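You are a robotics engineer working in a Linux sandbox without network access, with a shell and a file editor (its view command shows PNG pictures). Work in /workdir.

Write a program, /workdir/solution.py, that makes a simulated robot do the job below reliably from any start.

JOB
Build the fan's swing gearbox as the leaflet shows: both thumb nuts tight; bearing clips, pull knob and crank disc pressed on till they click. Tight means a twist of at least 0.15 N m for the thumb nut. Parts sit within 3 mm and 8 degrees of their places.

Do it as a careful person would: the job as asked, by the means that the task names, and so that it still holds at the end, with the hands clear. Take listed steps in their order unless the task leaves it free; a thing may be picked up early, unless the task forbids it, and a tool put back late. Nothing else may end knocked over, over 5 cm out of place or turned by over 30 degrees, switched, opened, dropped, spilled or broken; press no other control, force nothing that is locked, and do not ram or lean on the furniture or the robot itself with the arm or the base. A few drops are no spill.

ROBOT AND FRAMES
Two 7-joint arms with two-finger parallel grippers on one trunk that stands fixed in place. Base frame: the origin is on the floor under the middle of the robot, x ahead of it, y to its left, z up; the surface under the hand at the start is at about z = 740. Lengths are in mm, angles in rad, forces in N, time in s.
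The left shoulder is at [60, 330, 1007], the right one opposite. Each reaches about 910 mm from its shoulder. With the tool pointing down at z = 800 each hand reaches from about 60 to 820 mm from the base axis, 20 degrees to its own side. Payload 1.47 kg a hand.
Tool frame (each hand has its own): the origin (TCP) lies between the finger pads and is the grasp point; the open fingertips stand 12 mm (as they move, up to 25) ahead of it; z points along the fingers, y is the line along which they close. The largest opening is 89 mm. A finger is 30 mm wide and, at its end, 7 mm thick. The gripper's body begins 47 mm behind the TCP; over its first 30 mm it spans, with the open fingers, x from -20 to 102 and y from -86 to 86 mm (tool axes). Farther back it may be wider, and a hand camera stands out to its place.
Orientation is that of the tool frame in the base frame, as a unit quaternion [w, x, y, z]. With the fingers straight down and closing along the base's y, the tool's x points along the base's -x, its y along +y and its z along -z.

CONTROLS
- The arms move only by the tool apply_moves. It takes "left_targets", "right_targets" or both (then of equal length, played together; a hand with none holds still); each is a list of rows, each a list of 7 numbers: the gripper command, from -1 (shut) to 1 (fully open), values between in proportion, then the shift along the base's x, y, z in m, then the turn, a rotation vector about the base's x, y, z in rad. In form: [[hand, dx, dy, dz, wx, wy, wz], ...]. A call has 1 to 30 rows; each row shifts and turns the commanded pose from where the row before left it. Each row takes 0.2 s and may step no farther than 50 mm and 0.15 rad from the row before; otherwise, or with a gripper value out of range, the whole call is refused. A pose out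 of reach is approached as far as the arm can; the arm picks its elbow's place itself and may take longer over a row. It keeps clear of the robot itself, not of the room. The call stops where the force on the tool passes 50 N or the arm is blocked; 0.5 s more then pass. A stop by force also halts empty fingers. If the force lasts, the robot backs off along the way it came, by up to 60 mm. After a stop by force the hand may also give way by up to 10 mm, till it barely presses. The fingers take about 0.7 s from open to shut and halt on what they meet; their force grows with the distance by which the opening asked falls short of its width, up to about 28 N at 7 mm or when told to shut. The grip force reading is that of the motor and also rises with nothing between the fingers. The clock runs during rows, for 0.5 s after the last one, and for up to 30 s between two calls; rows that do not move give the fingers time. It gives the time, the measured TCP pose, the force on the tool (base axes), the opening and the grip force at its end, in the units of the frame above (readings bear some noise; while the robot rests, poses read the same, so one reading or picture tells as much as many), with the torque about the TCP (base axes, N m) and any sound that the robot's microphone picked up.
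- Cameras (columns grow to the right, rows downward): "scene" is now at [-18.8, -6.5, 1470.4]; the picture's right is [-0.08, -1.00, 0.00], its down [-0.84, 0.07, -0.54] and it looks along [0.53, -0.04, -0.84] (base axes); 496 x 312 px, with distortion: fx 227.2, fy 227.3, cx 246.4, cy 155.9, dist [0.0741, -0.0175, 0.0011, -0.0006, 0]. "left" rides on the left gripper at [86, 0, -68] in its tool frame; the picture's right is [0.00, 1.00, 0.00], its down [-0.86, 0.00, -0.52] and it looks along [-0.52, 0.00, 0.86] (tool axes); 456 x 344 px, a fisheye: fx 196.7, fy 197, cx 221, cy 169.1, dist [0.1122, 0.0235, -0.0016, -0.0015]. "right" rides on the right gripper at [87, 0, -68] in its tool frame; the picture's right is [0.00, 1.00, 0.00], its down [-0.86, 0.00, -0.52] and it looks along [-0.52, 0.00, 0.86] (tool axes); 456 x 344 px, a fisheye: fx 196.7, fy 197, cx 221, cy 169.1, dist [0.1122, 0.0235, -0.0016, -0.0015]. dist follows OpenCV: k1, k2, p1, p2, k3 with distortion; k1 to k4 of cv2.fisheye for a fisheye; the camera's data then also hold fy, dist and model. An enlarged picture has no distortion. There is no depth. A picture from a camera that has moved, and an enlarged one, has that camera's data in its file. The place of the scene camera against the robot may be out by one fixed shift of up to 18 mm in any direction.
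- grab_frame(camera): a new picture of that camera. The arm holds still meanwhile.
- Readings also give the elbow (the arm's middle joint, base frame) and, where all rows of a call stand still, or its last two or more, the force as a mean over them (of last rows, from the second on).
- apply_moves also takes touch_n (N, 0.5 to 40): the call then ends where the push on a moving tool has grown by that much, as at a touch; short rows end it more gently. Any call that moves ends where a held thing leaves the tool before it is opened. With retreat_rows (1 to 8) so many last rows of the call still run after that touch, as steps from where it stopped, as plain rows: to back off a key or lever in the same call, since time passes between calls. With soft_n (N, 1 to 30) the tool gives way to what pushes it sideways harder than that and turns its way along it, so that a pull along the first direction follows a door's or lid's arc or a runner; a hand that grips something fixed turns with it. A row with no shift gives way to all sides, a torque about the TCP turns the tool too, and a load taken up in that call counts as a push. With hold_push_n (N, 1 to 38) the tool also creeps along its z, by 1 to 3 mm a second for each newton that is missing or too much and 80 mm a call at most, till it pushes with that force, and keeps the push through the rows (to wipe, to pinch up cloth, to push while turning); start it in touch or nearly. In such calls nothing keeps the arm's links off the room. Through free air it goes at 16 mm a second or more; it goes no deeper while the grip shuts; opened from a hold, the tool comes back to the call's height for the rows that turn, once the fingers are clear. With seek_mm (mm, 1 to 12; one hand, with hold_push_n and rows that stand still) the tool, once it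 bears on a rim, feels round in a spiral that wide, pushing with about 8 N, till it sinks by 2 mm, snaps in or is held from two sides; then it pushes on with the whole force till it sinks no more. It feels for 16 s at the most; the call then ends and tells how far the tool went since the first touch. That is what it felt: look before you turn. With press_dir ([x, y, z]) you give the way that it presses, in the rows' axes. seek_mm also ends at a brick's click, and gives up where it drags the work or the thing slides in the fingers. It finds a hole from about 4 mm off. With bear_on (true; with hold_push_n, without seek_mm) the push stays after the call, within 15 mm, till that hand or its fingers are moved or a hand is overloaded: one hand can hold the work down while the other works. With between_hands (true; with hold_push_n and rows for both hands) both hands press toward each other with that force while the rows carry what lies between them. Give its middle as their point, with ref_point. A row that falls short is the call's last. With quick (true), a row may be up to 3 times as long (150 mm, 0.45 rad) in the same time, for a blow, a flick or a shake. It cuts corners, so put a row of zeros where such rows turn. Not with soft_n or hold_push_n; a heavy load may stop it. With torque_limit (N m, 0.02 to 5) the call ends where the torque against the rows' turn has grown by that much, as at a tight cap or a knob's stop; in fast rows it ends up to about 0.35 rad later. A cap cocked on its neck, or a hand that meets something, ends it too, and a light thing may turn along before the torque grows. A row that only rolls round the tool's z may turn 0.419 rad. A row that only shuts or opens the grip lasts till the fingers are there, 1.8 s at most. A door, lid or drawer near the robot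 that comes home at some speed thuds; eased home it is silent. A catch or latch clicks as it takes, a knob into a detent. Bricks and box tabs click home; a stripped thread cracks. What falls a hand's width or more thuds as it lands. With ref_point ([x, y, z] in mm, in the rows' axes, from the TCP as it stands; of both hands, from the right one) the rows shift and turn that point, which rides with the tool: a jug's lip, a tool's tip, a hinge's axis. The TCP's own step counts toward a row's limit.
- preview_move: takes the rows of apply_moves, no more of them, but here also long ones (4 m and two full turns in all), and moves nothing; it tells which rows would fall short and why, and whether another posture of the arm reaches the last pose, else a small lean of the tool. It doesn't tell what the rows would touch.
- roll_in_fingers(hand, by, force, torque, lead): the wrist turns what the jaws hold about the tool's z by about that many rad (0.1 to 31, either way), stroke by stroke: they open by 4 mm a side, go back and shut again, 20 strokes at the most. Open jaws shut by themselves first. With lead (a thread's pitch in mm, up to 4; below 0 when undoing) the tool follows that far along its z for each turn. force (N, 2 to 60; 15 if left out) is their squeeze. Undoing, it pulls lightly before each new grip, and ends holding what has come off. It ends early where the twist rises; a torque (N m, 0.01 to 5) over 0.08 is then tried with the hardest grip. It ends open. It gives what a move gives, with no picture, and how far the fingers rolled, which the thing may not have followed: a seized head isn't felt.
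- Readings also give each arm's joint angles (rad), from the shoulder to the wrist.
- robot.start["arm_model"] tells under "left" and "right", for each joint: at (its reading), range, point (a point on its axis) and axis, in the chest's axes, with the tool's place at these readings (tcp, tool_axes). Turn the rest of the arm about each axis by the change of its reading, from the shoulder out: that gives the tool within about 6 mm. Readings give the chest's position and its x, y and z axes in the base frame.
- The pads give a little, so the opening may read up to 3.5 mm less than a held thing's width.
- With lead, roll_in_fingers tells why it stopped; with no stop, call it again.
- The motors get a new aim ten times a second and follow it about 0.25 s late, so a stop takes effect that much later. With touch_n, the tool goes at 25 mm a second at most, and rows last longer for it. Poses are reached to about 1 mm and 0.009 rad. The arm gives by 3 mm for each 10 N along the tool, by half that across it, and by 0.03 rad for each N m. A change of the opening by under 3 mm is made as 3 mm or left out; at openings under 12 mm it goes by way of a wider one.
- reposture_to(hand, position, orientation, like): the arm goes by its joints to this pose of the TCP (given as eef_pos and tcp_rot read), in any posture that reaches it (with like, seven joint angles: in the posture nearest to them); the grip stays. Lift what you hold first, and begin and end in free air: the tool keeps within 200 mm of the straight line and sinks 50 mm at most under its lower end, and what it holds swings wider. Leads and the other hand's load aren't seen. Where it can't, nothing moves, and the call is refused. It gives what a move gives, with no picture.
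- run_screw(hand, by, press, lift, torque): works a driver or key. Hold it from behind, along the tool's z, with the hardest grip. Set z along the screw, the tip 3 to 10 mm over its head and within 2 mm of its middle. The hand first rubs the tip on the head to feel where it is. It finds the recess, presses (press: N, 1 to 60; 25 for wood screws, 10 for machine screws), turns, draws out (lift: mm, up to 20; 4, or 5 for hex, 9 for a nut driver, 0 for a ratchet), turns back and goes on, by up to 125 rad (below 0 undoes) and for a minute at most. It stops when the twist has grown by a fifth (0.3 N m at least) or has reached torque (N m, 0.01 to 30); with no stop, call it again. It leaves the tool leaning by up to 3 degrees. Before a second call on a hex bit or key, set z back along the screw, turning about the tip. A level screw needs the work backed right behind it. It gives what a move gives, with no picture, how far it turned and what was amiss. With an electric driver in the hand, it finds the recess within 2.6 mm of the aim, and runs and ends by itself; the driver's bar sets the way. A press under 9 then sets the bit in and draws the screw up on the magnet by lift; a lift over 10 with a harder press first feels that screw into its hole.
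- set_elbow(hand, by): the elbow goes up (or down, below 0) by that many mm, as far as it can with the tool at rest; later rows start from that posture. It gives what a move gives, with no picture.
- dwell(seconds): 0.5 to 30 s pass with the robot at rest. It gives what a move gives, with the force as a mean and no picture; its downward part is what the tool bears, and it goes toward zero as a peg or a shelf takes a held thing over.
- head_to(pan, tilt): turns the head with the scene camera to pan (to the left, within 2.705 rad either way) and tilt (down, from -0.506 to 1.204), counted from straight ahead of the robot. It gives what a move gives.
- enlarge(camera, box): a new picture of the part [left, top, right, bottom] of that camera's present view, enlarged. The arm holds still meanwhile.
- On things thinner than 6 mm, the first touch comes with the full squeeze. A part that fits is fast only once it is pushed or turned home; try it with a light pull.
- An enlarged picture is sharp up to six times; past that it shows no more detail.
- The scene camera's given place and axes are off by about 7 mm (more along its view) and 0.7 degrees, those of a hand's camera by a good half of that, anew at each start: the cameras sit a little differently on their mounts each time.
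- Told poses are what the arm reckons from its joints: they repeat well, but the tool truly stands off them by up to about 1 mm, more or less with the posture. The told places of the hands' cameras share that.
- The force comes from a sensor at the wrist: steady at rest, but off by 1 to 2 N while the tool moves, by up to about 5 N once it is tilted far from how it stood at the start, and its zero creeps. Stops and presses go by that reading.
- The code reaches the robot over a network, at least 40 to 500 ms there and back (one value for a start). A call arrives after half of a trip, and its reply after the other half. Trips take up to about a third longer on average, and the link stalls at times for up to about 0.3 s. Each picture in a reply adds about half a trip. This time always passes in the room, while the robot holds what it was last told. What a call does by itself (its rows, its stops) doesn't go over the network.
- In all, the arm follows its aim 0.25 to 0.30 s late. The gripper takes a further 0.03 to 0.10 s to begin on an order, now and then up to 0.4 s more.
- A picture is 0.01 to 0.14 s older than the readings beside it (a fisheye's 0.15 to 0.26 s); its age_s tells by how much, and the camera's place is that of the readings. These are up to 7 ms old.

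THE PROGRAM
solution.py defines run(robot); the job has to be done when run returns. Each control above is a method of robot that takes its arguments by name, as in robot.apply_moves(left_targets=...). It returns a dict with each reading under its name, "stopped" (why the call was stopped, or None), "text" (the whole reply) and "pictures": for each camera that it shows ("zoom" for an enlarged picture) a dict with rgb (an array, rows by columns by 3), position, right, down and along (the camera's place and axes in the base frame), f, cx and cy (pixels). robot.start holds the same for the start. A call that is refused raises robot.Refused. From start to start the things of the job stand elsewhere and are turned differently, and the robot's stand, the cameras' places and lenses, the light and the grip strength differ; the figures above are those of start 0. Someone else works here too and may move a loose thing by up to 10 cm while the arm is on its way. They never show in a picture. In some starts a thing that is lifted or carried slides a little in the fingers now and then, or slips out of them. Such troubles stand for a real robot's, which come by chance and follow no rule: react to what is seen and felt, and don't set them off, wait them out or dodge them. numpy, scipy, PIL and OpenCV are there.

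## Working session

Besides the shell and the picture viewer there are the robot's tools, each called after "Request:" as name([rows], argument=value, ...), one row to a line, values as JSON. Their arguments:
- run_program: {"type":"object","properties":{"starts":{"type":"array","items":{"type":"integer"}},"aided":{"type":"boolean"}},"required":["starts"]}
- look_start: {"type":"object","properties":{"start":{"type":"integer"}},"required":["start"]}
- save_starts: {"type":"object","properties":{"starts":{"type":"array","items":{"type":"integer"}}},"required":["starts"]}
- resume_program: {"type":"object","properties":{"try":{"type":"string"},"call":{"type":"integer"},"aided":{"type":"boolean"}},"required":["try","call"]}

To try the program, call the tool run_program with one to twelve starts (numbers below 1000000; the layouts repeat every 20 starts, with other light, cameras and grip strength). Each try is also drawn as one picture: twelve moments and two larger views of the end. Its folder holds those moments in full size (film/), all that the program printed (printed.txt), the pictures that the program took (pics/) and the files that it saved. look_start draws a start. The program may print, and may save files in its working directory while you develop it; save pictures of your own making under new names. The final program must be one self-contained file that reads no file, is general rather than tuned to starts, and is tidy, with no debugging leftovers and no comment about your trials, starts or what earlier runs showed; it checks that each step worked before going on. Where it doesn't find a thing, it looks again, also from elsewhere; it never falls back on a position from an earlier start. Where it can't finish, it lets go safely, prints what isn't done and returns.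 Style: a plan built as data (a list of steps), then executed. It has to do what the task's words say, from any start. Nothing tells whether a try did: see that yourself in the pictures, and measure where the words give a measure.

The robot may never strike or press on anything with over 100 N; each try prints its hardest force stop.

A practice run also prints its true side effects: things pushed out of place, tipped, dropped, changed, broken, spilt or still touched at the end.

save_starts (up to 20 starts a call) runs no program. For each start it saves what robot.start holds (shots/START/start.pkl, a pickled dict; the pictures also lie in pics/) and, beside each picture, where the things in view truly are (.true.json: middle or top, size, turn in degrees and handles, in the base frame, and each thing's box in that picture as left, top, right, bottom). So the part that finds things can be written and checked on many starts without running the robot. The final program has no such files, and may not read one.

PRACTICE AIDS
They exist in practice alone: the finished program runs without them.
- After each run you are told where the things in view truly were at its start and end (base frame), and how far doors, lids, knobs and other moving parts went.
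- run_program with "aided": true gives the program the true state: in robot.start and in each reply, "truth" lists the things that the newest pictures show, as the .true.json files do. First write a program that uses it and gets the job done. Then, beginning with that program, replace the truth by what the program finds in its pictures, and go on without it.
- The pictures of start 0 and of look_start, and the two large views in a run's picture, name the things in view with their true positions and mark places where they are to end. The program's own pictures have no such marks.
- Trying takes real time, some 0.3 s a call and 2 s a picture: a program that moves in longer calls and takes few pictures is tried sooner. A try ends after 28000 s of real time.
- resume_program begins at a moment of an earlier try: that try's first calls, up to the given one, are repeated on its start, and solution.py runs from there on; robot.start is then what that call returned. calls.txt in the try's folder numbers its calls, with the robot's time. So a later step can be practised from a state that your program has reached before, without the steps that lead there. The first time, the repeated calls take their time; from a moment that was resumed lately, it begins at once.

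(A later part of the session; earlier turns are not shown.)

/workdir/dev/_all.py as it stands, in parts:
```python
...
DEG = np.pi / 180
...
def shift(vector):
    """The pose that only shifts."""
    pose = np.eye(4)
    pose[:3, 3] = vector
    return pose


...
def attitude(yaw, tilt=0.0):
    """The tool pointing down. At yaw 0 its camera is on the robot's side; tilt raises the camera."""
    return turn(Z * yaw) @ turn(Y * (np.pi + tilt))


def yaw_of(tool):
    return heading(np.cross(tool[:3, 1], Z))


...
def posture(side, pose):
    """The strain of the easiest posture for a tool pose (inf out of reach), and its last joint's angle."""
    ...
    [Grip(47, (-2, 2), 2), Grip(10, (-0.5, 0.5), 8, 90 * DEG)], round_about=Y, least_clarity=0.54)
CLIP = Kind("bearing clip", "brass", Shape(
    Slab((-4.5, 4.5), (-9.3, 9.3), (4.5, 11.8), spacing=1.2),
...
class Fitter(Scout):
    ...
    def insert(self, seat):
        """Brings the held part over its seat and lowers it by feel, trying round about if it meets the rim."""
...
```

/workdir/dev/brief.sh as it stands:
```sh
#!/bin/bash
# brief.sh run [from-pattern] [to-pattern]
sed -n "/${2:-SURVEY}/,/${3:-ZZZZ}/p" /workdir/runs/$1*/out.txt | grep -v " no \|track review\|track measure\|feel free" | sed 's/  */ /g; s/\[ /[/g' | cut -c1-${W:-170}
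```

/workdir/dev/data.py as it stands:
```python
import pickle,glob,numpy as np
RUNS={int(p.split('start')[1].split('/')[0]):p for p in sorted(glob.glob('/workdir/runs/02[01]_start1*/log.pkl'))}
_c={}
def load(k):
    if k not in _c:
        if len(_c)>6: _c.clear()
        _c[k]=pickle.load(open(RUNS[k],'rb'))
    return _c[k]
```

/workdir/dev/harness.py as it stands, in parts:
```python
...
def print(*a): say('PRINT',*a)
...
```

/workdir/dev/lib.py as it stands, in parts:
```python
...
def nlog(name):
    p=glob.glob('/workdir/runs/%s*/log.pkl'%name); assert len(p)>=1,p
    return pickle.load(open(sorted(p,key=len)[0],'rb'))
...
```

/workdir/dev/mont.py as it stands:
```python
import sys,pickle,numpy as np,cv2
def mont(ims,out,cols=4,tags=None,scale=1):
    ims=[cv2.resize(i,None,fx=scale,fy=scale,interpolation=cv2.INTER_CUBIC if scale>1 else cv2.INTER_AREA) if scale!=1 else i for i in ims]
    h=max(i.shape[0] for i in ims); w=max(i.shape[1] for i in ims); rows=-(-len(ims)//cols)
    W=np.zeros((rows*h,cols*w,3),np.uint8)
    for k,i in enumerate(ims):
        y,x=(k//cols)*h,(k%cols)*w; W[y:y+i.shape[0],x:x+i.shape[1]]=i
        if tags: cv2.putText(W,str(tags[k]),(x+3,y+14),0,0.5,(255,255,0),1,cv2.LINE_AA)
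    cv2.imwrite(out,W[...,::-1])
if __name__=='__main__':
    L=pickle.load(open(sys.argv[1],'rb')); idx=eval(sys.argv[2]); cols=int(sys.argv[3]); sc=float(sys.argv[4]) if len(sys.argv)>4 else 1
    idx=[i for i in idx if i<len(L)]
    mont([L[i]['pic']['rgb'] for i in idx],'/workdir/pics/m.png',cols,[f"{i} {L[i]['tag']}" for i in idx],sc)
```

View /workdir/pics/m.png

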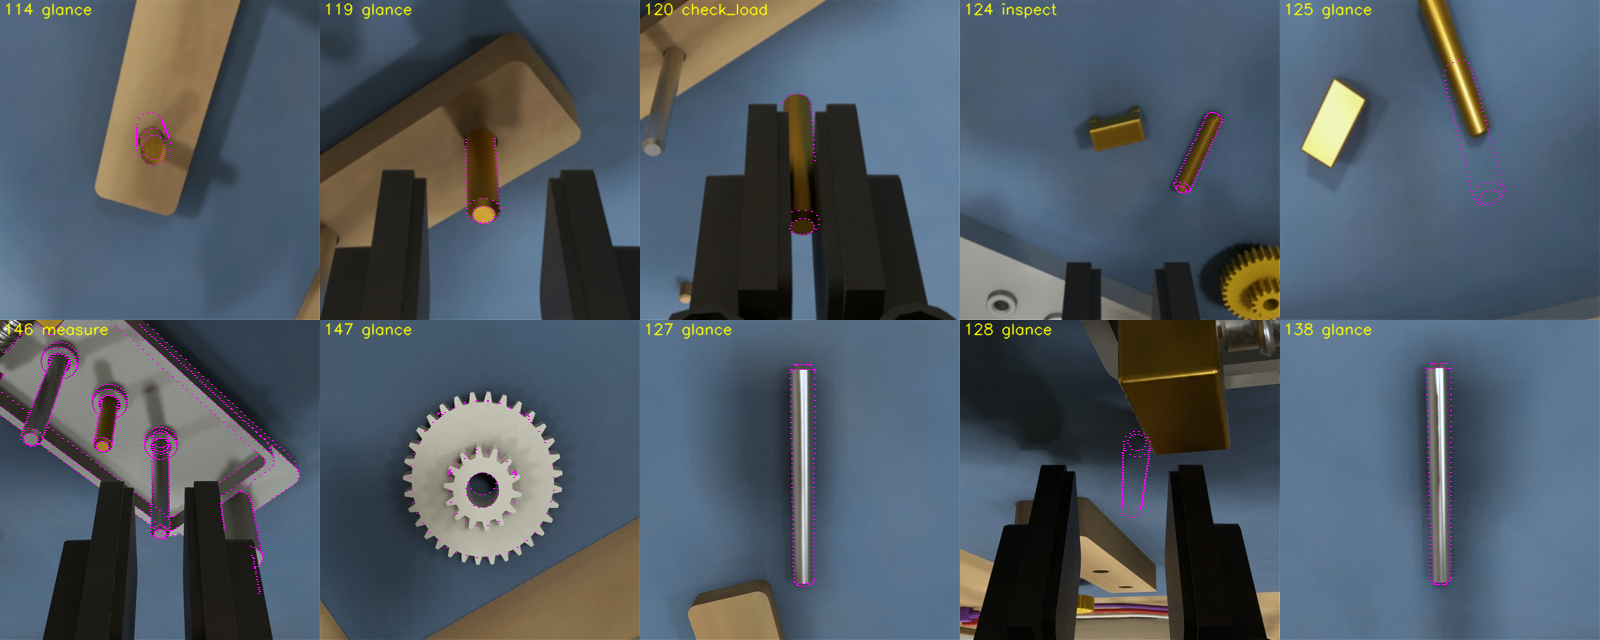

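```bash
cd /workdir; sed -n '429,434p' runs/024_start100/calls.txt | cut -c1-300; cat > /tmp/t.py <<'EOF'
import sys; sys.path.insert(0,'/workdir/dev')
from lib import *
for name,i,j,yaw,P in (('024_start100',120,121,-89,[485,-49,760]),('024_start111',150,151,-155,[252,342,756])):
    L=nlog(name); p=L[i]['pose']; print(L[i]['hand'],p[:3,3],yaw_of(p)/DEG,posture('left',p))
    g=shift(P)@attitude(yaw*DEG)@shift([-70,0,-80]); print(' goal',g[:3,3],posture('left',g))
    print([(y,np.round(posture('left',shift(g[:3,3])@attitude(y*DEG)),2).tolist()) for y in range(-180,180,30)])
EOF
python3 /tmp/t.py
```

```text
429 811.8 s apply_moves
430 811.9 s enlarge
431 816.1 s apply_moves
432 817.1 s set_elbow
433 818.0 s apply_moves
434 818.9 s set_elbow
left [561.8 119.5 860.1] 142.80395318134174 (np.float64(3.40736751293678e-06), np.float64(-0.2530201342281879))
 goal [ 486.22 -118.99  840.  ] (np.float64(0.03620306040682751), np.float64(2.393959731543624))
[(-180, [0.04, 0.8]), (-150, [0.04, 1.34]), (-120, [0.04, 1.85]), (-90, [0.04, 2.39]), (-60, [0.31, 2.71]), (-30, [0.22, -2.71]), (0, [0.04, -2.32]), (30, [0.04, -1.81]), (60, [0.04, -1.27]), (90, [0.04, -0.76]), (120, [0.04, -0.25]), (150, [0.04, 0.29])]
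left [275.  363.9 856.7] 44.77216469857172 (np.float64(0.8073439820258553), np.float64(-2.510738255033557))
 goal [188.56 312.42 836.  ] (np.float64(2.343183440194708), np.float64(2.5107382550335573))
[(-180, [2.32, 2.08]), (-150, [2.37, 2.59]), (-120, [2.33, -0.76]), (-90, [2.32, -2.63]), (-60, [2.34, 0.29]), (-30, [2.4, 0.84]), (0, [2.35, -1.07]), (30, [2.4, -0.56]), (60, [2.34, -0.02]), (90, [2.39, 0.49]), (120, [2.33, 1.03]), (150, [2.37, -2.32])]
```

```bash
cd /workdir; dev/brief.sh 024_start106 "STEP put on the first bear" "STEP put in the brass" | grep -v "force\|track glance gearbox" | sed 's/| slid.*//; s/bearing clip/clip/' | cut -c1-130 | head -48
```

```text
 448 c217 v70 STEP put on the first clip real 462 cpu 94
 448 c217 v70 grasp clip none 0.5s
 448 c217 v70 grasp clip 5.08 left w19 o33 pitch -38 tip [-9.5 0. 2.1] tool [374.8 232.3 777.2] yaw 101 tilt 52 6.0s
 463 c220 v71 track glance clip at [377.4 217. 752.5] lean 90 yaw -259.4 err [-0.6 1. 0.5] ev [0.73 0.65 128.06] moved [-0.31 0.42
 470 c223 v72 track glance clip at [377.6 216.3 752.3] lean 90 yaw -259.3 err [-0.4 0.3 0.3] ev [0.82 0.33 120.39] moved [0.15 -0.
 474 c225 v72 opening 18.4 asked 11.6
 481 c228 v73 load [-0.2 -0.2 -0.1] pitch 0.5 [0.78 0.59 98. ] err [-0.2 0.1 -0.6] 
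 481 c228 v73 goal [561.3 225.9 777.9] yaw -120 tilt -19 lean 19 0.5s
 495 c234 v74 load [0.1 -0.1 0.5] pitch 1.8 [0.83 0.92 102.07] err [-1. -0.3 0.1] 
 498 c235 v74 feel TOUCH part [-160.3 -34.8 7. ] low -0.1 miss [0.2 1. 1.7] F [1.2 1.1 -0.4]
 504 c238 v74 grasp clip none 0.2s
 504 c238 v74 grasp clip 4.87 left w19 o33 pitch -30 tip [-10.9 0. 1.8] tool [385.1 -30.8 775.9] yaw -155 tilt 60 6.4s
 516 c241 v75 track glance clip at [400.7 -23.2 752.5] lean 90 yaw -154.5 err [-0.3 0.8 0.5] ev [0.61 0.67 128.02] moved [-0.13 0.
 526 c246 v76 track glance clip at [400.9 -23.3 751.8] lean 90 yaw -154.2 err [-0.1 0.7 -0.2] ev [0.65 0.37 121.98] moved [0.11 -0
 530 c248 v76 opening 18.4 asked 11.6
 540 c253 v77 load [0. -0.1 0.1] pitch 0.1 [0.83 0.23 95.07] err [0.6 0.6 -0.1] 
 540 c253 v77 goal [538.2 202.1 779.3] yaw 30 tilt -11 lean 19 0.4s
 555 c259 v78 load [0.2 0. 0.2] pitch -0.0 [0.82 0.44 97.34] err [0.7 0.6 -0.6] 
 556 c260 v78 feel TOUCH part [-159.4 -34.7 18.4] low 11.3 miss [-0.1 0.2 13. ] F [-0.6 -0.1 0.6]
 568 c267 v80 locate clip at [553.1 213.2 753.9] lean 0 yaw -120.9 err [0.1 0.2 -0.1] ev [0.54 0.78 261.05] merit 138 OK 6.7s
 568 c267 v80 grasp clip 1.05 left w19 o33 pitch -0 tip [6. 0. 3.9] tool [550. 208. 776.9] yaw -121 tilt 0 0.1s
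 586 c273 v81 track glance clip at [553.3 212.8 753.9] lean 0 yaw -120.4 err [0.3 -0.2 -0.1] ev [0.71 0.54 100.79] moved [0.26 -0.
 592 c276 v82 track glance clip at [552.7 212.3 753.3] lean 0 yaw -119.8 err [-0.3 -0.7 -0.7] ev [0.72 0.8 122.76] moved [-0.59 -0
 595 c278 v82 opening 18.4 asked 11.6
 599 c281 v83 load [0. 0. 0.7] pitch 1.5 [0.8 0.91 92.37] err [-1.1 -1. -1.3] 
 599 c281 v83 goal [610.3 97.1 793.1] yaw 0 tilt -1 lean 0 0.0s
 611 c286 v85 load [-0. -0.1 0.4] pitch 0.3 [0.77 0.91 93.14] err [1.2 0.9 -1.9] 
 615 c290 v87 load [-0.3 0.3 -0.3] pitch 0.0 [0.79 0.9 90.59] err [1. -0. -2.3] 
 619 c292 v87 feel TOUCH part [-45.8 19. 23.9] low 18.0 miss [-0. -0.5 5.3] F [-0.2 0.3 -0.2]
 633 c303 v89 MEASURE clip True miss [-0. -1. -0.7] ang 4.9 ev [0.41 0.4 217.54] err [2.6 0.4 -0.4]
 633 c303 v89 STEP press the first clip home real 652 cpu 118
 646 c311 v91 feel TOUCH tips [-46.5 19.8 26.8] miss [0.7 0.1 3.7] F [0.3 0.5 -0.1]
 659 c320 v91 set_elbow
 665 c325 v93 MEASURE clip True miss [-0.6 -0.8 0.4] ang 1.7 ev [0.33 0.23 195.84] err [8.7 0.5 0.3]
 665 c325 v93 STEP put on the second clip real 702 cpu 119
 673 c331 v95 locate clip at [596.9 97.5 768.2] lean 0 yaw -179.9 err [-0.1 0.5 0.2] ev [0.75 0.92 228.14] merit 184 OK 17.1s
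 673 c331 v95 grasp clip 5.57 left w19 o33 pitch -0 tip [-13.5 0. 2.9] tool [610.4 97.5 790.1] yaw -180 tilt 0 3.3s
 700 c336 v96 track glance clip at [597. 97.3 768.1] lean 0 yaw -180.2 err [-0. 0.3 0.1] ev [0.79 0.86 65.33] moved [0.1 -0.11 -0.
 705 c339 v97 track glance clip at [597. 96.9 768.2] lean 0 yaw -180.2 err [-0. -0.1 0.2] ev [0.84 0.9 68.05] moved [-0.03 -0.48 0
 709 c341 v97 opening 18.4 asked 11.6
 713 c344 v98 load [-0.1 0.2 0.5] pitch 0.8 [0.77 0.9 91.16] err [-0.7 0.1 0. ] 
 713 c344 v98 goal [554.3 96.9 790.7] yaw -0 tilt -1 lean 0 0.0s
 724 c350 v100 load [-0.3 -0.2 0.2] pitch 0.7 [0.78 0.9 88.58] err [0.6 0.9 -1. ] 
 729 c354 v102 load [-0.3 0. -0.3] pitch 0.5 [0.82 0.9 88.57] err [0.7 0.5 -1.1] 
 732 c356 v102 feel TOUCH part [-46.5 -18.7 21.9] low 16.0 miss [0.3 0. 3.2] F [-0.1 0.3 0.5]
 742 c363 v104 MEASURE clip True miss [0.2 0.2 1.4] ang 0.9 ev [0.76 0.89 224.93] err [-0.3 0.9 -0.8]
 742 c363 v104 STEP press the second clip home real 802 cpu 138
 756 c371 v106 feel TOUCH tips [-46.3 -19.4 27.9] miss [-0.4 -0.1 4.8] F [0.3 0.2 -0.1]
```

```bash
cd /workdir && wc -l src/*.py dev/*.py
```

```text
   119 src/a_base.py
    55 src/b_kin.py
   137 src/c_shape.py
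   173 src/d_parts.py
   347 src/e_vision.py
   129 src/f_hand.py
   168 src/g_bench.py
   127 src/h_plan.py
   246 src/i_crew.py
   238 src/j_fit.py
    50 src/y_plan.py
    23 src/z_run.py
  1812 dev/_all.py
    72 dev/b_kin_old.py
    58 dev/collect.py
     8 dev/data.py
    23 dev/e1.py
    14 dev/e2.py
    13 dev/e3.py
    14 dev/e4.py
    10 dev/e5.py
    32 dev/e6.py
     5 dev/ed.py
   103 dev/fit0.py
    97 dev/harness.py
    55 dev/lib.py
    30 dev/m_case.py
    22 dev/m_case2.py
    19 dev/m_case3.py
    40 dev/m_fing.py
    21 dev/m_left.py
    31 dev/m_parts.py
    18 dev/m_parts2.py
    13 dev/meas.py
    13 dev/mont.py
     9 dev/show.py
    16 dev/t.py
    18 dev/t_boot.py
    37 dev/t_cal.py
    48 dev/t_col.py
    25 dev/t_plan.py
    18 dev/t_sight.py
    11 dev/t_worm.py
    46 dev/x0.py
    35 dev/x1.py
  4598 total
```

```bash
cd /workdir && cat src/a_base.py src/b_kin.py src/c_shape.py src/d_parts.py
```

```text
"""Builds the fan's swing gearbox as its leaflet shows.

The job is the list PLAN at the end of this file. For each step the part is found with the
hand cameras, stood upright if need be, gripped, measured in the fingers, put in its seat by
touch, and checked. Lengths are in mm, forces in N, angles in rad; poses are 4 x 4 matrices.
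"""
import copy
import itertools
from dataclasses import dataclass, replace
from functools import cached_property, lru_cache

import cv2
import numpy as np
from scipy.optimize import least_squares
from scipy.spatial.transform import Rotation

DEG = np.pi / 180
X, Y, Z = np.eye(3)


class Setback(Exception):
    """One attempt at a step went wrong; the step may be tried again."""


class CannotFinish(Exception):
    """The job cannot go on."""


# ---------------------------------------------------------------- geometry

def turn(vector):
    """The pose that only turns, by a rotation vector."""
    pose = np.eye(4)
    pose[:3, :3] = cv2.Rodrigues(np.asarray(vector, float))[0]
    return pose


def shift(vector):
    """The pose that only shifts."""
    pose = np.eye(4)
    pose[:3, 3] = vector
    return pose


def inverse(pose):
    back = np.eye(4)
    back[:3, :3] = pose[:3, :3].T
    back[:3, 3] = -pose[:3, 3] @ pose[:3, :3]
    return back


def carry(pose, points):
    """Points of a pose's own frame, in the frame that the pose is given in."""
    return np.asarray(points, float) @ pose[:3, :3].T + pose[:3, 3]


def rotvec(pose):
    return Rotation.from_matrix(pose[:3, :3]).as_rotvec()


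def norm(vectors):
    return np.sqrt(np.square(vectors).sum(-1))


def unit(vectors):
    return vectors / (norm(vectors)[..., None] + 1e-12)


def wrap(angle):
    return (angle + np.pi) % (2 * np.pi) - np.pi


def heading(vector):
    return np.arctan2(vector[1], vector[0])


def angle_between(a, b):
    return np.arctan2(norm(np.cross(a, b)), np.dot(a, b))


def swing(a, b):
    """The smallest turn that brings direction a to direction b."""
    axis = np.cross(a, b)
    if norm(axis) < 1e-6:
        axis = np.cross(a, np.eye(3)[np.argmin(np.abs(a))])
    return turn(unit(axis) * angle_between(a, b))


def with_point_at(pose, point, place):
    """The pose shifted so that a point of its own frame comes to a place."""
    return shift(np.asarray(place, float) - carry(pose, point)) @ pose


def attitude(yaw, tilt=0.0):
    """The tool pointing down. At yaw 0 its camera is on the robot's side; tilt raises the camera."""
    return turn(Z * yaw) @ turn(Y * (np.pi + tilt))


def yaw_of(tool):
    return heading(np.cross(tool[:3, 1], Z))


def tilt_of(tool):
    return np.arctan2(tool[..., 2, 0], -tool[..., 2, 2])


def upright(tool, z):
    """The tool pointing straight down, moved to a height."""
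    return shift([*tool[:2, 3], z]) @ attitude(yaw_of(tool))


def grid(half, step):
    """Offsets that fill a box of the given half sizes."""
    return np.stack(np.meshgrid(*[np.arange(-(h // step), h // step + 1) * step for h in half]), -1).reshape(-1, 3)


SPINS = np.array([turn(Z * 15 * DEG * k) for k in range(24)])


# ---------------------------------------------------------------- the arms' reach
# Written for the right arm; the left one is its mirror image.

SHOULDER = np.array([60.0, -330.0, 1007.0])
UPPER_ARM = np.array([52.5, 0.0, 293.0])
FOREARM = np.array([-77.5, 0.0, 342.5])
WRIST_TO_TOOL = np.array([-76.0, 0.0, 247.0])
MIRROR = {"right": np.eye(4), "left": np.diag([1.0, -1.0, 1.0, 1.0])}


def about(axis, angles):
    """One rotation matrix for each angle, about axis 1 (y) or 2 (z)."""
    a, b = (axis + 1) % 3, (axis + 2) % 3
    out = np.zeros((len(angles), 3, 3))
    out[:, axis, axis] = 1
    out[:, a, a] = out[:, b, b] = np.cos(angles)
    out[:, b, a] = np.sin(angles)
    out[:, a, b] = -np.sin(angles)
    return out


def posture(side, pose):
    """The strain of the easiest posture for a tool pose (inf out of reach), and its last joint's angle."""
    pose = MIRROR[side] @ pose @ MIRROR[side]
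    q7 = np.tile(np.linspace(-2.9, 2.9, 150), 2)
    flipped = np.arange(300) >= 150
    hand = pose[:3, :3] @ about(2, np.pi - q7)
    reach = pose[:3, 3] - hand @ WRIST_TO_TOOL - SHOULDER
    a, b = norm(UPPER_ARM), norm(FOREARM)
    bend = (norm(reach) ** 2 - a * a - b * b) / (2 * a * b)
    q4 = np.arccos(np.clip(bend, -1, 1)) + angle_between(UPPER_ARM, FOREARM)
    back4 = -(about(1, -q4) @ UPPER_ARM + FOREARM)
    back6 = -np.einsum("nij,ni->nj", hand, reach)
    sine = -back6[:, 1] / back4[:, 0]
    q5 = np.arcsin(np.clip(sine, -1, 1))
    q5 = wrap(np.where(flipped, np.pi - q5, q5))
    q6 = wrap(np.arctan2(np.cos(q5) * back4[:, 0], back4[:, 2]) - np.arctan2(back6[:, 0], back6[:, 2]))
    elbow = hand @ about(1, -q6) @ about(2, -q5) @ about(1, -q4) @ UPPER_ARM
    outward = unit(np.cross(reach, Z))
    swivel = np.arctan2((elbow * outward).sum(1), (elbow * np.cross(outward, unit(reach))).sum(1))
    slack = np.c_[q4 - 0.55, 3.159 - q4, q6 + 1.658, 3.054 - np.abs(q7)]
    strain = 2 * swivel ** 2 + 0.15 * q5 ** 2 + 8 * np.square(np.maximum(0.45 - slack, 0)).sum(1)
    valid = ((np.abs(bend) < 1) & (np.abs(sine) < 1) & (slack.min(1) > 0.08)
             & (np.abs(swivel) < 0.8) & (np.abs(q5) < 2.4) & (reach[:, 2] + SHOULDER[2] > pose[2, 3] + 100))
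    if tilt_of(pose) > 35 * DEG:
        before = posture("right", upright(pose, pose[2, 3] + 100))[1]
        valid &= (abs(before) > 0.5) & (q7 * before > 0)
    strain = np.where(valid, strain + (max(pose[1, 3] - 100, 0) / 100) ** 2, np.inf)
    return strain.min(), q7[strain.argmin()]


def wrist_place(side, pose, q7):
    return carry(pose @ MIRROR[side] @ turn(Z * (np.pi - q7)), -WRIST_TO_TOOL)


# ---------------------------------------------------------------- solid shapes

def strokes(start, end, spacing, soft=False):
    """A straight edge cut into pieces: rows of a piece's middle, its extent, and whether it looks soft."""
    count = 1 + int(norm(end - start) / spacing)
    middles = start + (np.arange(count)[:, None] + 0.5) / count * (end - start)
    return np.c_[middles, 0 * middles + (end - start) / count, np.full(count, soft)]


def arc_strokes(centre, radius, spacing, soft=False, first=0.0, span=2 * np.pi):
    """The same for a level arc."""
    count = 1 + int(span * max(radius / spacing, 2.5))
    angles = first + (np.arange(count) + 0.5) * span / count
    out = np.c_[np.cos(angles), np.sin(angles), 0 * angles] * radius
    return np.c_[centre + out, np.cross(Z, out) * span / count, np.full(count, soft)]


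class Lathe:
    """A solid of revolution about its z axis; outer and bore are lists of (z, radius), toothed one of radii."""

    def __init__(self, outer, bore=(), toothed=(), pose=np.eye(4), spacing=1.2):
        self.bore = np.array(bore, float).reshape(-1, 2)
        self.walls = [(z0, r0, z1, r1) for (z0, r0), (z1, r1) in zip(outer, outer[1:]) if z1 > z0]
        self.toothed = toothed
        self.pose = pose
        self.spacing = spacing
        self.rims = np.vstack([arc_strokes(Z * z, r - 0.5, 2 * spacing, True) if r in toothed
                               else arc_strokes(Z * z, r, spacing) for z, r in [*outer, *bore * (3 if toothed else 1)]])
        self.hulls = [np.r_[arc_strokes(Z * z0, r0, 3), arc_strokes(Z * z1, r1, 3)][:, :3]
                      for z0, r0, z1, r1 in self.walls]

    def distance(self, points):
        """Roughly the signed distance of points from the surface."""
        radius, z = np.hypot(points[..., 0], points[..., 1]), points[..., 2]
        nearest = np.inf
        for z0, r0, z1, r1 in self.walls:
            wall = np.interp(z, (z0, z1), (r0, r1)) if r0 != r1 else r0 - 0.5 * (r0 in self.toothed)
            nearest = np.minimum(nearest, corner_distance(radius - wall, np.maximum(z0 - z, z - z1)))
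        if len(self.bore):
            nearest = np.maximum(nearest, np.interp(z, *self.bore.T, left=-9, right=-9) - radius)
        return nearest

    def edges(self, eye):
        """The rims, and the outline as seen from the eye, as strokes."""
        found = [self.rims]
        for z0, r0, z1, r1 in self.walls:
            cosine = (r0 + (r1 - r0) * (eye[2] - z0) / (z1 - z0)) / (norm(eye[:2]) + 1e-9)
            for sign in (-1, 1) if abs(cosine) < 1 and z1 - z0 > 1.5 else ():
                angle = heading(eye) + sign * np.arccos(cosine)
                out = np.array([np.cos(angle), np.sin(angle), 0])
                found.append(strokes(out * r0 + Z * z0, out * r1 + Z * z1, self.spacing, r0 in self.toothed))
        return np.vstack(found)


class Slab:
    """A box between the given x, y and z limits; its edges along z may be rounded, and it may be a mere wall."""

    QUADRANTS = np.array([[1, 1, 0], [-1, 1, 0], [-1, -1, 0], [1, -1, 0]])

    def __init__(self, xs, ys, zs, corner=0.0, wall=None, pose=np.eye(4), spacing=2.5):
        limits = np.array([xs, ys, zs], float)
        self.middle = limits.mean(1)
        self.half = np.ptp(limits, axis=1) / 2
        self.corner = corner
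        self.wall = wall
        self.pose = pose
        self.spacing = spacing
        self.centres = self.middle + self.QUADRANTS * (self.half - corner)
        self.rise = Z * self.half[2]
        rims = []
        for rise, radius in itertools.product((-self.rise, self.rise), (corner, corner - wall) if wall else (corner,)):
            for k, out in enumerate(np.array([X, Y, -X, -Y]) * radius):
                rims.append(strokes(self.centres[k - 1] + rise + out, self.centres[k] + rise + out, spacing))
                if radius:
                    rims.append(arc_strokes(self.centres[k] + rise, radius, spacing, False, k * np.pi / 2, np.pi / 2))
        self.rims = np.vstack(rims)
        self.hulls = [np.r_[self.rims[:, :3], self.centres - self.rise, self.centres + self.rise]]

    def distance(self, points):
        q = np.abs(points - self.middle) - self.half
        side = corner_distance(q[..., 0] + self.corner, q[..., 1] + self.corner) - self.corner
        return corner_distance(np.maximum(side, -side - self.wall) if self.wall else side, q[..., 2])

    def edges(self, eye):
        found = [self.rims]
        for centre, quadrant in zip(self.centres, self.QUADRANTS):
            across = unit(np.array([centre[1] - eye[1], eye[0] - centre[0], 0]))
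            if not self.corner or np.prod((across * quadrant)[:2]) >= 0:
                middle = centre + self.corner * np.abs(across) * quadrant
                found.append(strokes(middle - self.rise, middle + self.rise, self.spacing))
        return np.vstack(found)


def corner_distance(a, b):
    """The signed distance from a solid bounded by two square faces, from those to the faces."""
    return np.hypot(np.maximum(a, 0), np.maximum(b, 0)) + np.minimum(np.maximum(a, b), 0)


class Shape:
    """A union of solids."""

    RAY_STEPS = np.r_[np.arange(0.4, 4, 0.6), np.arange(4, 50, 1.7)]

    def __init__(self, *solids):
        self.solids = solids
        self.hulls = [carry(s.pose, hull) for s in solids for hull in s.hulls]
        self.points = np.vstack(self.hulls)
        self.middle = (self.points.min(0) + self.points.max(0)) / 2
        self.reach = norm(self.points - self.middle).max()
        self.bounds = []
        for solid in solids:
            points = carry(solid.pose, np.vstack(solid.hulls))
            self.bounds.append(((points.min(0) + points.max(0)) / 2, np.ptp(points, axis=0) / 2))

    def distance(self, points, limit):
        """The signed distance of points from the shape, counted no further than the limit."""
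        nearest = np.full(points.shape[:-1], float(limit))
        for solid, (middle, half) in zip(self.solids, self.bounds):
            near = (np.abs(points - middle) < half + limit).all(-1)
            if near.any():
                nearest[near] = np.minimum(nearest[near], solid.distance(carry(inverse(solid.pose), points[near])))
        return nearest

    def edges(self, eye):
        found = [(solid.pose, solid.edges(carry(inverse(solid.pose), eye))) for solid in self.solids]
        return np.vstack([np.hstack([carry(pose, rows[:, :3]), rows[:, 3:6] @ pose[:3, :3].T, rows[:, 6:]])
                          for pose, rows in found])

    def hides(self, points, eye):
        """Which of the points the shape hides from the eye."""
        rays = unit(eye - points)
        entry = np.maximum(((self.middle - points) * rays).sum(1) - min(self.reach, 25), 0)
        entry[norm(points - self.middle) < self.reach + 1] = 0
        probes = points[:, None] + rays[:, None] * (entry[:, None] + self.RAY_STEPS)[..., None]
        return (self.distance(probes, 0) < -0.06).any(1)


# ---------------------------------------------------------------- the parts, the bench and the gripper

TABLE_Z = 740.0
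BOARD_Z = 748.0
BOARD_HALF = np.array([175.0, 390.0])
FULL_OPENING = 88.8

# Places along the case, from its middle; the worm's end is the negative one.
WORM_X, CLUTCH_X, IDLER_X, CRANK_X, STUD_X = -46.43, -25.44, -1.68, 25.35, 70.95
BEARING_Y = 19.0


@dataclass(eq=False)
class Grip:
    """Where a part is pinched: across its y axis after a spin about z, on a patch of its side."""
    width: float
    zs: tuple
    half_x: float = 0.0
    spin: float = 0.0


@dataclass(eq=False)
class Kind:
    """A kind of part. Its z axis points up once it is fitted; ups are the axes that can point up at rest."""
    name: str
    colour: str
    shape: Shape
    grips: list = ()
    ups: tuple = (Z,)
    round_about: np.ndarray = None
    same_reversed: bool = True
    same_inverted: bool = False
    number: int = 1
    least_clarity: float = 0.72

    @property
    def grain(self):
        """The finest detail that counts while the part is searched for."""
        toothed = any(solid.rims[:, 6].any() for solid in self.shape.solids)
        return max(1.1 if toothed else 0.55, self.shape.reach / 40)

    @cached_property
    def symmetries(self):
        return [turn(Z * np.pi * a) @ turn(X * np.pi * b)
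                for a in range(1 + self.same_reversed) for b in range(1 + self.same_inverted)]

    def equivalents(self, pose):
        """Poses that cannot be told from the given one."""
        if self.round_about is not Z:
            return pose @ np.array(self.symmetries)
        return pose @ np.concatenate([end @ SPINS for end in self.symmetries[:1 + self.same_inverted]])

    def lean(self, pose):
        """How far the part is from standing as it will when fitted."""
        return np.arccos(np.clip(abs(pose[2, 2]) if self.same_inverted else pose[2, 2], -1, 1))

    def misfit(self, poses, other):
        """The angle between poses of the part and another one, as far as its symmetry lets it matter."""
        turns = [np.swapaxes(poses[..., :3, :3], -1, -2) @ (other @ same)[:3, :3] for same in self.symmetries]
        if self.round_about is None:
            cosines = (np.trace(turns, axis1=-2, axis2=-1) - 1) / 2
        else:
            cosines = turns @ self.round_about @ self.round_about
        return np.arccos(np.clip(cosines.max(0), -1, 1))


def bore(height):
    return [(0, 3.85), (0.6, 3.2), (height - 0.6, 3.2), (height, 3.85)]


def stepped(*steps):
    """The outline of stacked cylinders, each given as (top, radius)."""
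    feet = [0] + [top for top, _ in steps]
    return [point for foot, (top, radius) in zip(feet, steps) for point in ((foot, radius), (top, radius))]


def gear(*steps):
    return Shape(Lathe(stepped(*steps), [(0, 3.2), (steps[-1][0], 3.2)], [r for _, r in steps if r > 7]))


def axle(length):
    return Shape(Lathe([(0, 2), (1, 3), (length - 1, 3), (length, 2)]))


def mirrored(outline):
    return [(-z, radius) for z, radius in outline[::-1]] + outline


CASE = Kind("gear case", "grey", Shape(
    Slab((-80, 80), (-29.55, 29.55), (0, 6.1), 6),
    Slab((-61, 61), (-29.55, 29.55), (6.1, 14), 6, wall=3.15),
    *[Lathe([(6.1, 6.45), (36.7, 6.45), (36.7, 2.96), (52, 2.96), (53, 1.8)], pose=shift(X * x))
      for x in (-STUD_X, STUD_X)],
    *[Lathe([(6.1, 6.3), (9.67, 6.3)], [(6.1, 3.2), (9, 3.2), (9.67, 3.9)], pose=shift(X * x))
      for x in (CLUTCH_X, IDLER_X, CRANK_X)],
    *[Slab((a * 3.48, a * 5.85), (b * 15.6, b * 22.4), (6.1, 18.75), pose=shift(X * WORM_X))
      for a in (-1, 1) for b in (-1, 1)]), same_reversed=False, least_clarity=0.6)
WORM = Kind("steel worm", "grey", Shape(Lathe(
    mirrored([(11.5, 5), (11.5, 4.1), (14, 4.1), (14, 3), (22.9, 3), (23.5, 2.4)]), toothed=[5], pose=turn(X * 90 * DEG))),
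    [Grip(47, (-2, 2), 2), Grip(10, (-0.5, 0.5), 8, 90 * DEG)], round_about=Y, least_clarity=0.54)
CLIP = Kind("bearing clip", "brass", Shape(
    Slab((-4.5, 4.5), (-9.3, 9.3), (4.5, 11.8), spacing=1.2),
    *[Slab((-4.5, 4.5), (a * 6.4, a * 9.3), (0, 4.5), spacing=1.2) for a in (-1, 1)]),
    [Grip(18.6, (2, 11.8), 4.5), Grip(9, (4.5, 11.8), 6, 90 * DEG)], (Z, X, -Z, Y), number=2)
STEEL_AXLE = Kind("long steel axle", "grey", axle(54), [Grip(6, (36, 53))], (Z, X), Z,
                  same_inverted=True, number=2, least_clarity=0.62)
BRASS_AXLE = Kind("short brass axle", "brass", axle(34), [Grip(6, (20, 33))], (Z, X), Z, same_inverted=True)
WHEEL = Kind("white worm wheel", "white", gear((8, 15.6), (17, 7.2)), [Grip(31.2, (0, 8))], (Z, X, -Z), Z)
DOUBLE_GEAR = Kind("yellow double gear", "yellow", gear((8.8, 6.5), (15.8, 16.6), (23.8, 7.2)),
                   [Grip(33.2, (8.8, 15.8))], (Z, X, -Z), Z)
SPACER = Kind("gear spacer", "black", Shape(Lathe(stepped((16.8, 6.5)), bore(16.8))),
              [Grip(13, (6, 16.8))], (Z, X), Z, same_inverted=True)
RED_GEAR = Kind("large red gear", "red", gear((8, 19.5)), [Grip(39.2, (0, 8))], (Z, X), Z, same_inverted=True)
SLEEVE = Kind("clutch sleeve", "green", Shape(Lathe(stepped((9, 8)), bore(9))),
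              [Grip(16, (0, 9))], (Z, X), Z, same_inverted=True)
COVER = Kind("gear cover", "white", Shape(
    Slab((-80, 80), (-29.5, 29.5), (22.7, 26.7), 6),
    Slab((-61, 61), (-29.5, 29.5), (0, 24), 6, wall=3),
    *[Lathe([(26.69, r), (26.7, r)], pose=shift(X * x))
      for x, r in ((-STUD_X, 3.35), (CLUTCH_X, 3.6), (CRANK_X, 3.6), (STUD_X, 3.35))]),
    [Grip(59, (10, 26.7), 10)], (Z, -Z))
NUT = Kind("thumb nut", "brass", Shape(Lathe(stepped((3.8, 6.5), (12.8, 10.65)), bore(12.8))),
           [Grip(22, (3.8, 12.8))], (Z, X, -Z), Z, number=2)
KNOB = Kind("pull knob", "white", Shape(Lathe(
    [(0, 6.5), (15.3, 6.5), (15.3, 8.5), (17.4, 10.5), (26.4, 10.5), (28.9, 8)], [(0, 3.85), (0.6, 3.2), (15, 3.2)])),
    [Grip(21, (17.4, 26.4))], (Z, X, -Z), Z)
CRANK = Kind("crank disc", "black", Shape(
    Lathe(stepped((9.8, 16)), bore(9.8)), Lathe([(9.8, 2.5), (17, 2.5), (17.8, 1.7)], pose=shift(X * 11))),
    [Grip(32, (0, 9.8), spin=15 * DEG * k) for k in range(24)], (Z, X, Y, -X, -Y, -Z), same_reversed=False)
KINDS = [COVER, RED_GEAR, DOUBLE_GEAR, WHEEL, CRANK, KNOB, NUT, SLEEVE, CLIP, BRASS_AXLE, STEEL_AXLE, WORM, SPACER]

RACK_HOLES = [(110, y, 25) for y in (171, 215, 259)]
BOARD = Kind("work board", "blue", Shape(Slab((-175, 175), (-390, 390), (-8, 0), spacing=15)))
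FIXTURES = Kind("board's rack, rests and pegs", "wood", Shape(
    Slab((99, 121), (155, 275), (0, 10), 3),
    *[Slab((x - 3, x + 3), (143, 157), (0, 17)) for x in (-109, -71)],
    *[Lathe(stepped((11, 2.9)), pose=shift([x, y, 0])) for x, y in ((15, 225), (15, 295), (-10, -285))],
    Lathe(stepped((5, 9), (12, 2.8)), pose=shift([-100, -145, 0]))))
LEAFLET = Kind("leaflet", "white", Shape(Slab((0, 2), (-210, 210), (0, 282), pose=turn(Y * 20 * DEG), spacing=10)),
               same_reversed=False)


def tip_reach(opening):
    """How far the fingertips stand ahead of the TCP; the fingers swing on an arc."""
    return np.sqrt(55 ** 2 - (opening / 2 - 8.93) ** 2) - 30.04


@lru_cache(maxsize=200)
def finger_shape(opening):
    gap, tip = opening / 2, tip_reach(opening)
    layers = [(16.6, -0.4, -0.3, 7.2, 4.9), (8, 8.3, 7.2, 13.5, 0)]
    return Shape(*[Slab((-half, half), (tip - 50, tip - back), (side * (gap + inner), side * (gap + outer)),
                        corner, pose=turn(X * 90 * DEG))
                   for half, back, inner, outer, corner in layers for side in (-1, 1)])


@lru_cache(maxsize=200)
def hand_balls(opening):
    """The hand and wrist as rows of x, y, z and radius in the tool frame; the fingers are points."""
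    gap, tip = opening / 2, tip_reach(opening)
    rim = [(x, 0) for x in (1.8, 5.4, 8.4, 10.9)] + [(13.4, 0.65), (15.15, 2.45)]
    rim += [(15.8, back) for back in (4.9, 9, 13, 18, 23, 28, 33, 39)]
    quarter = [(x, gap + out, tip - back, 0) for x, back in rim for out in (0.5, 3.7, 6.93)]
    quarter += [(x, gap + out, tip - back, 0) for x in (2.7, 8)
                for out, back in ((10, 4.2), (13.1, 8.3), (13.1, 14), (13.1, 20), (13.1, 26), (13.1, 32))]
    quarter += [(8, gap + 10, tip - 45, 9), (8, gap + 22, tip - 56, 9), (8, gap + 33, -40, 10), (8, gap + 42, -48, 10),
                (2, 10, -64, 22), (2, 32, -64, 22), (2, 30, -88, 24)]
    balls = [(a * x, b * y, z, r) for x, y, z, r in quarter for a in (-1, 1) for b in (-1, 1)]
    balls += [(0, 0, z, 40) for z in range(-120, -290, -30)]
    balls += [(-38, 0, -98, 24), (0, -45, -162, 14), (90, 0, -82, 21), (65, 0, -102, 15), (48, 0, -115, 15)]
    return np.array(balls, float)
```

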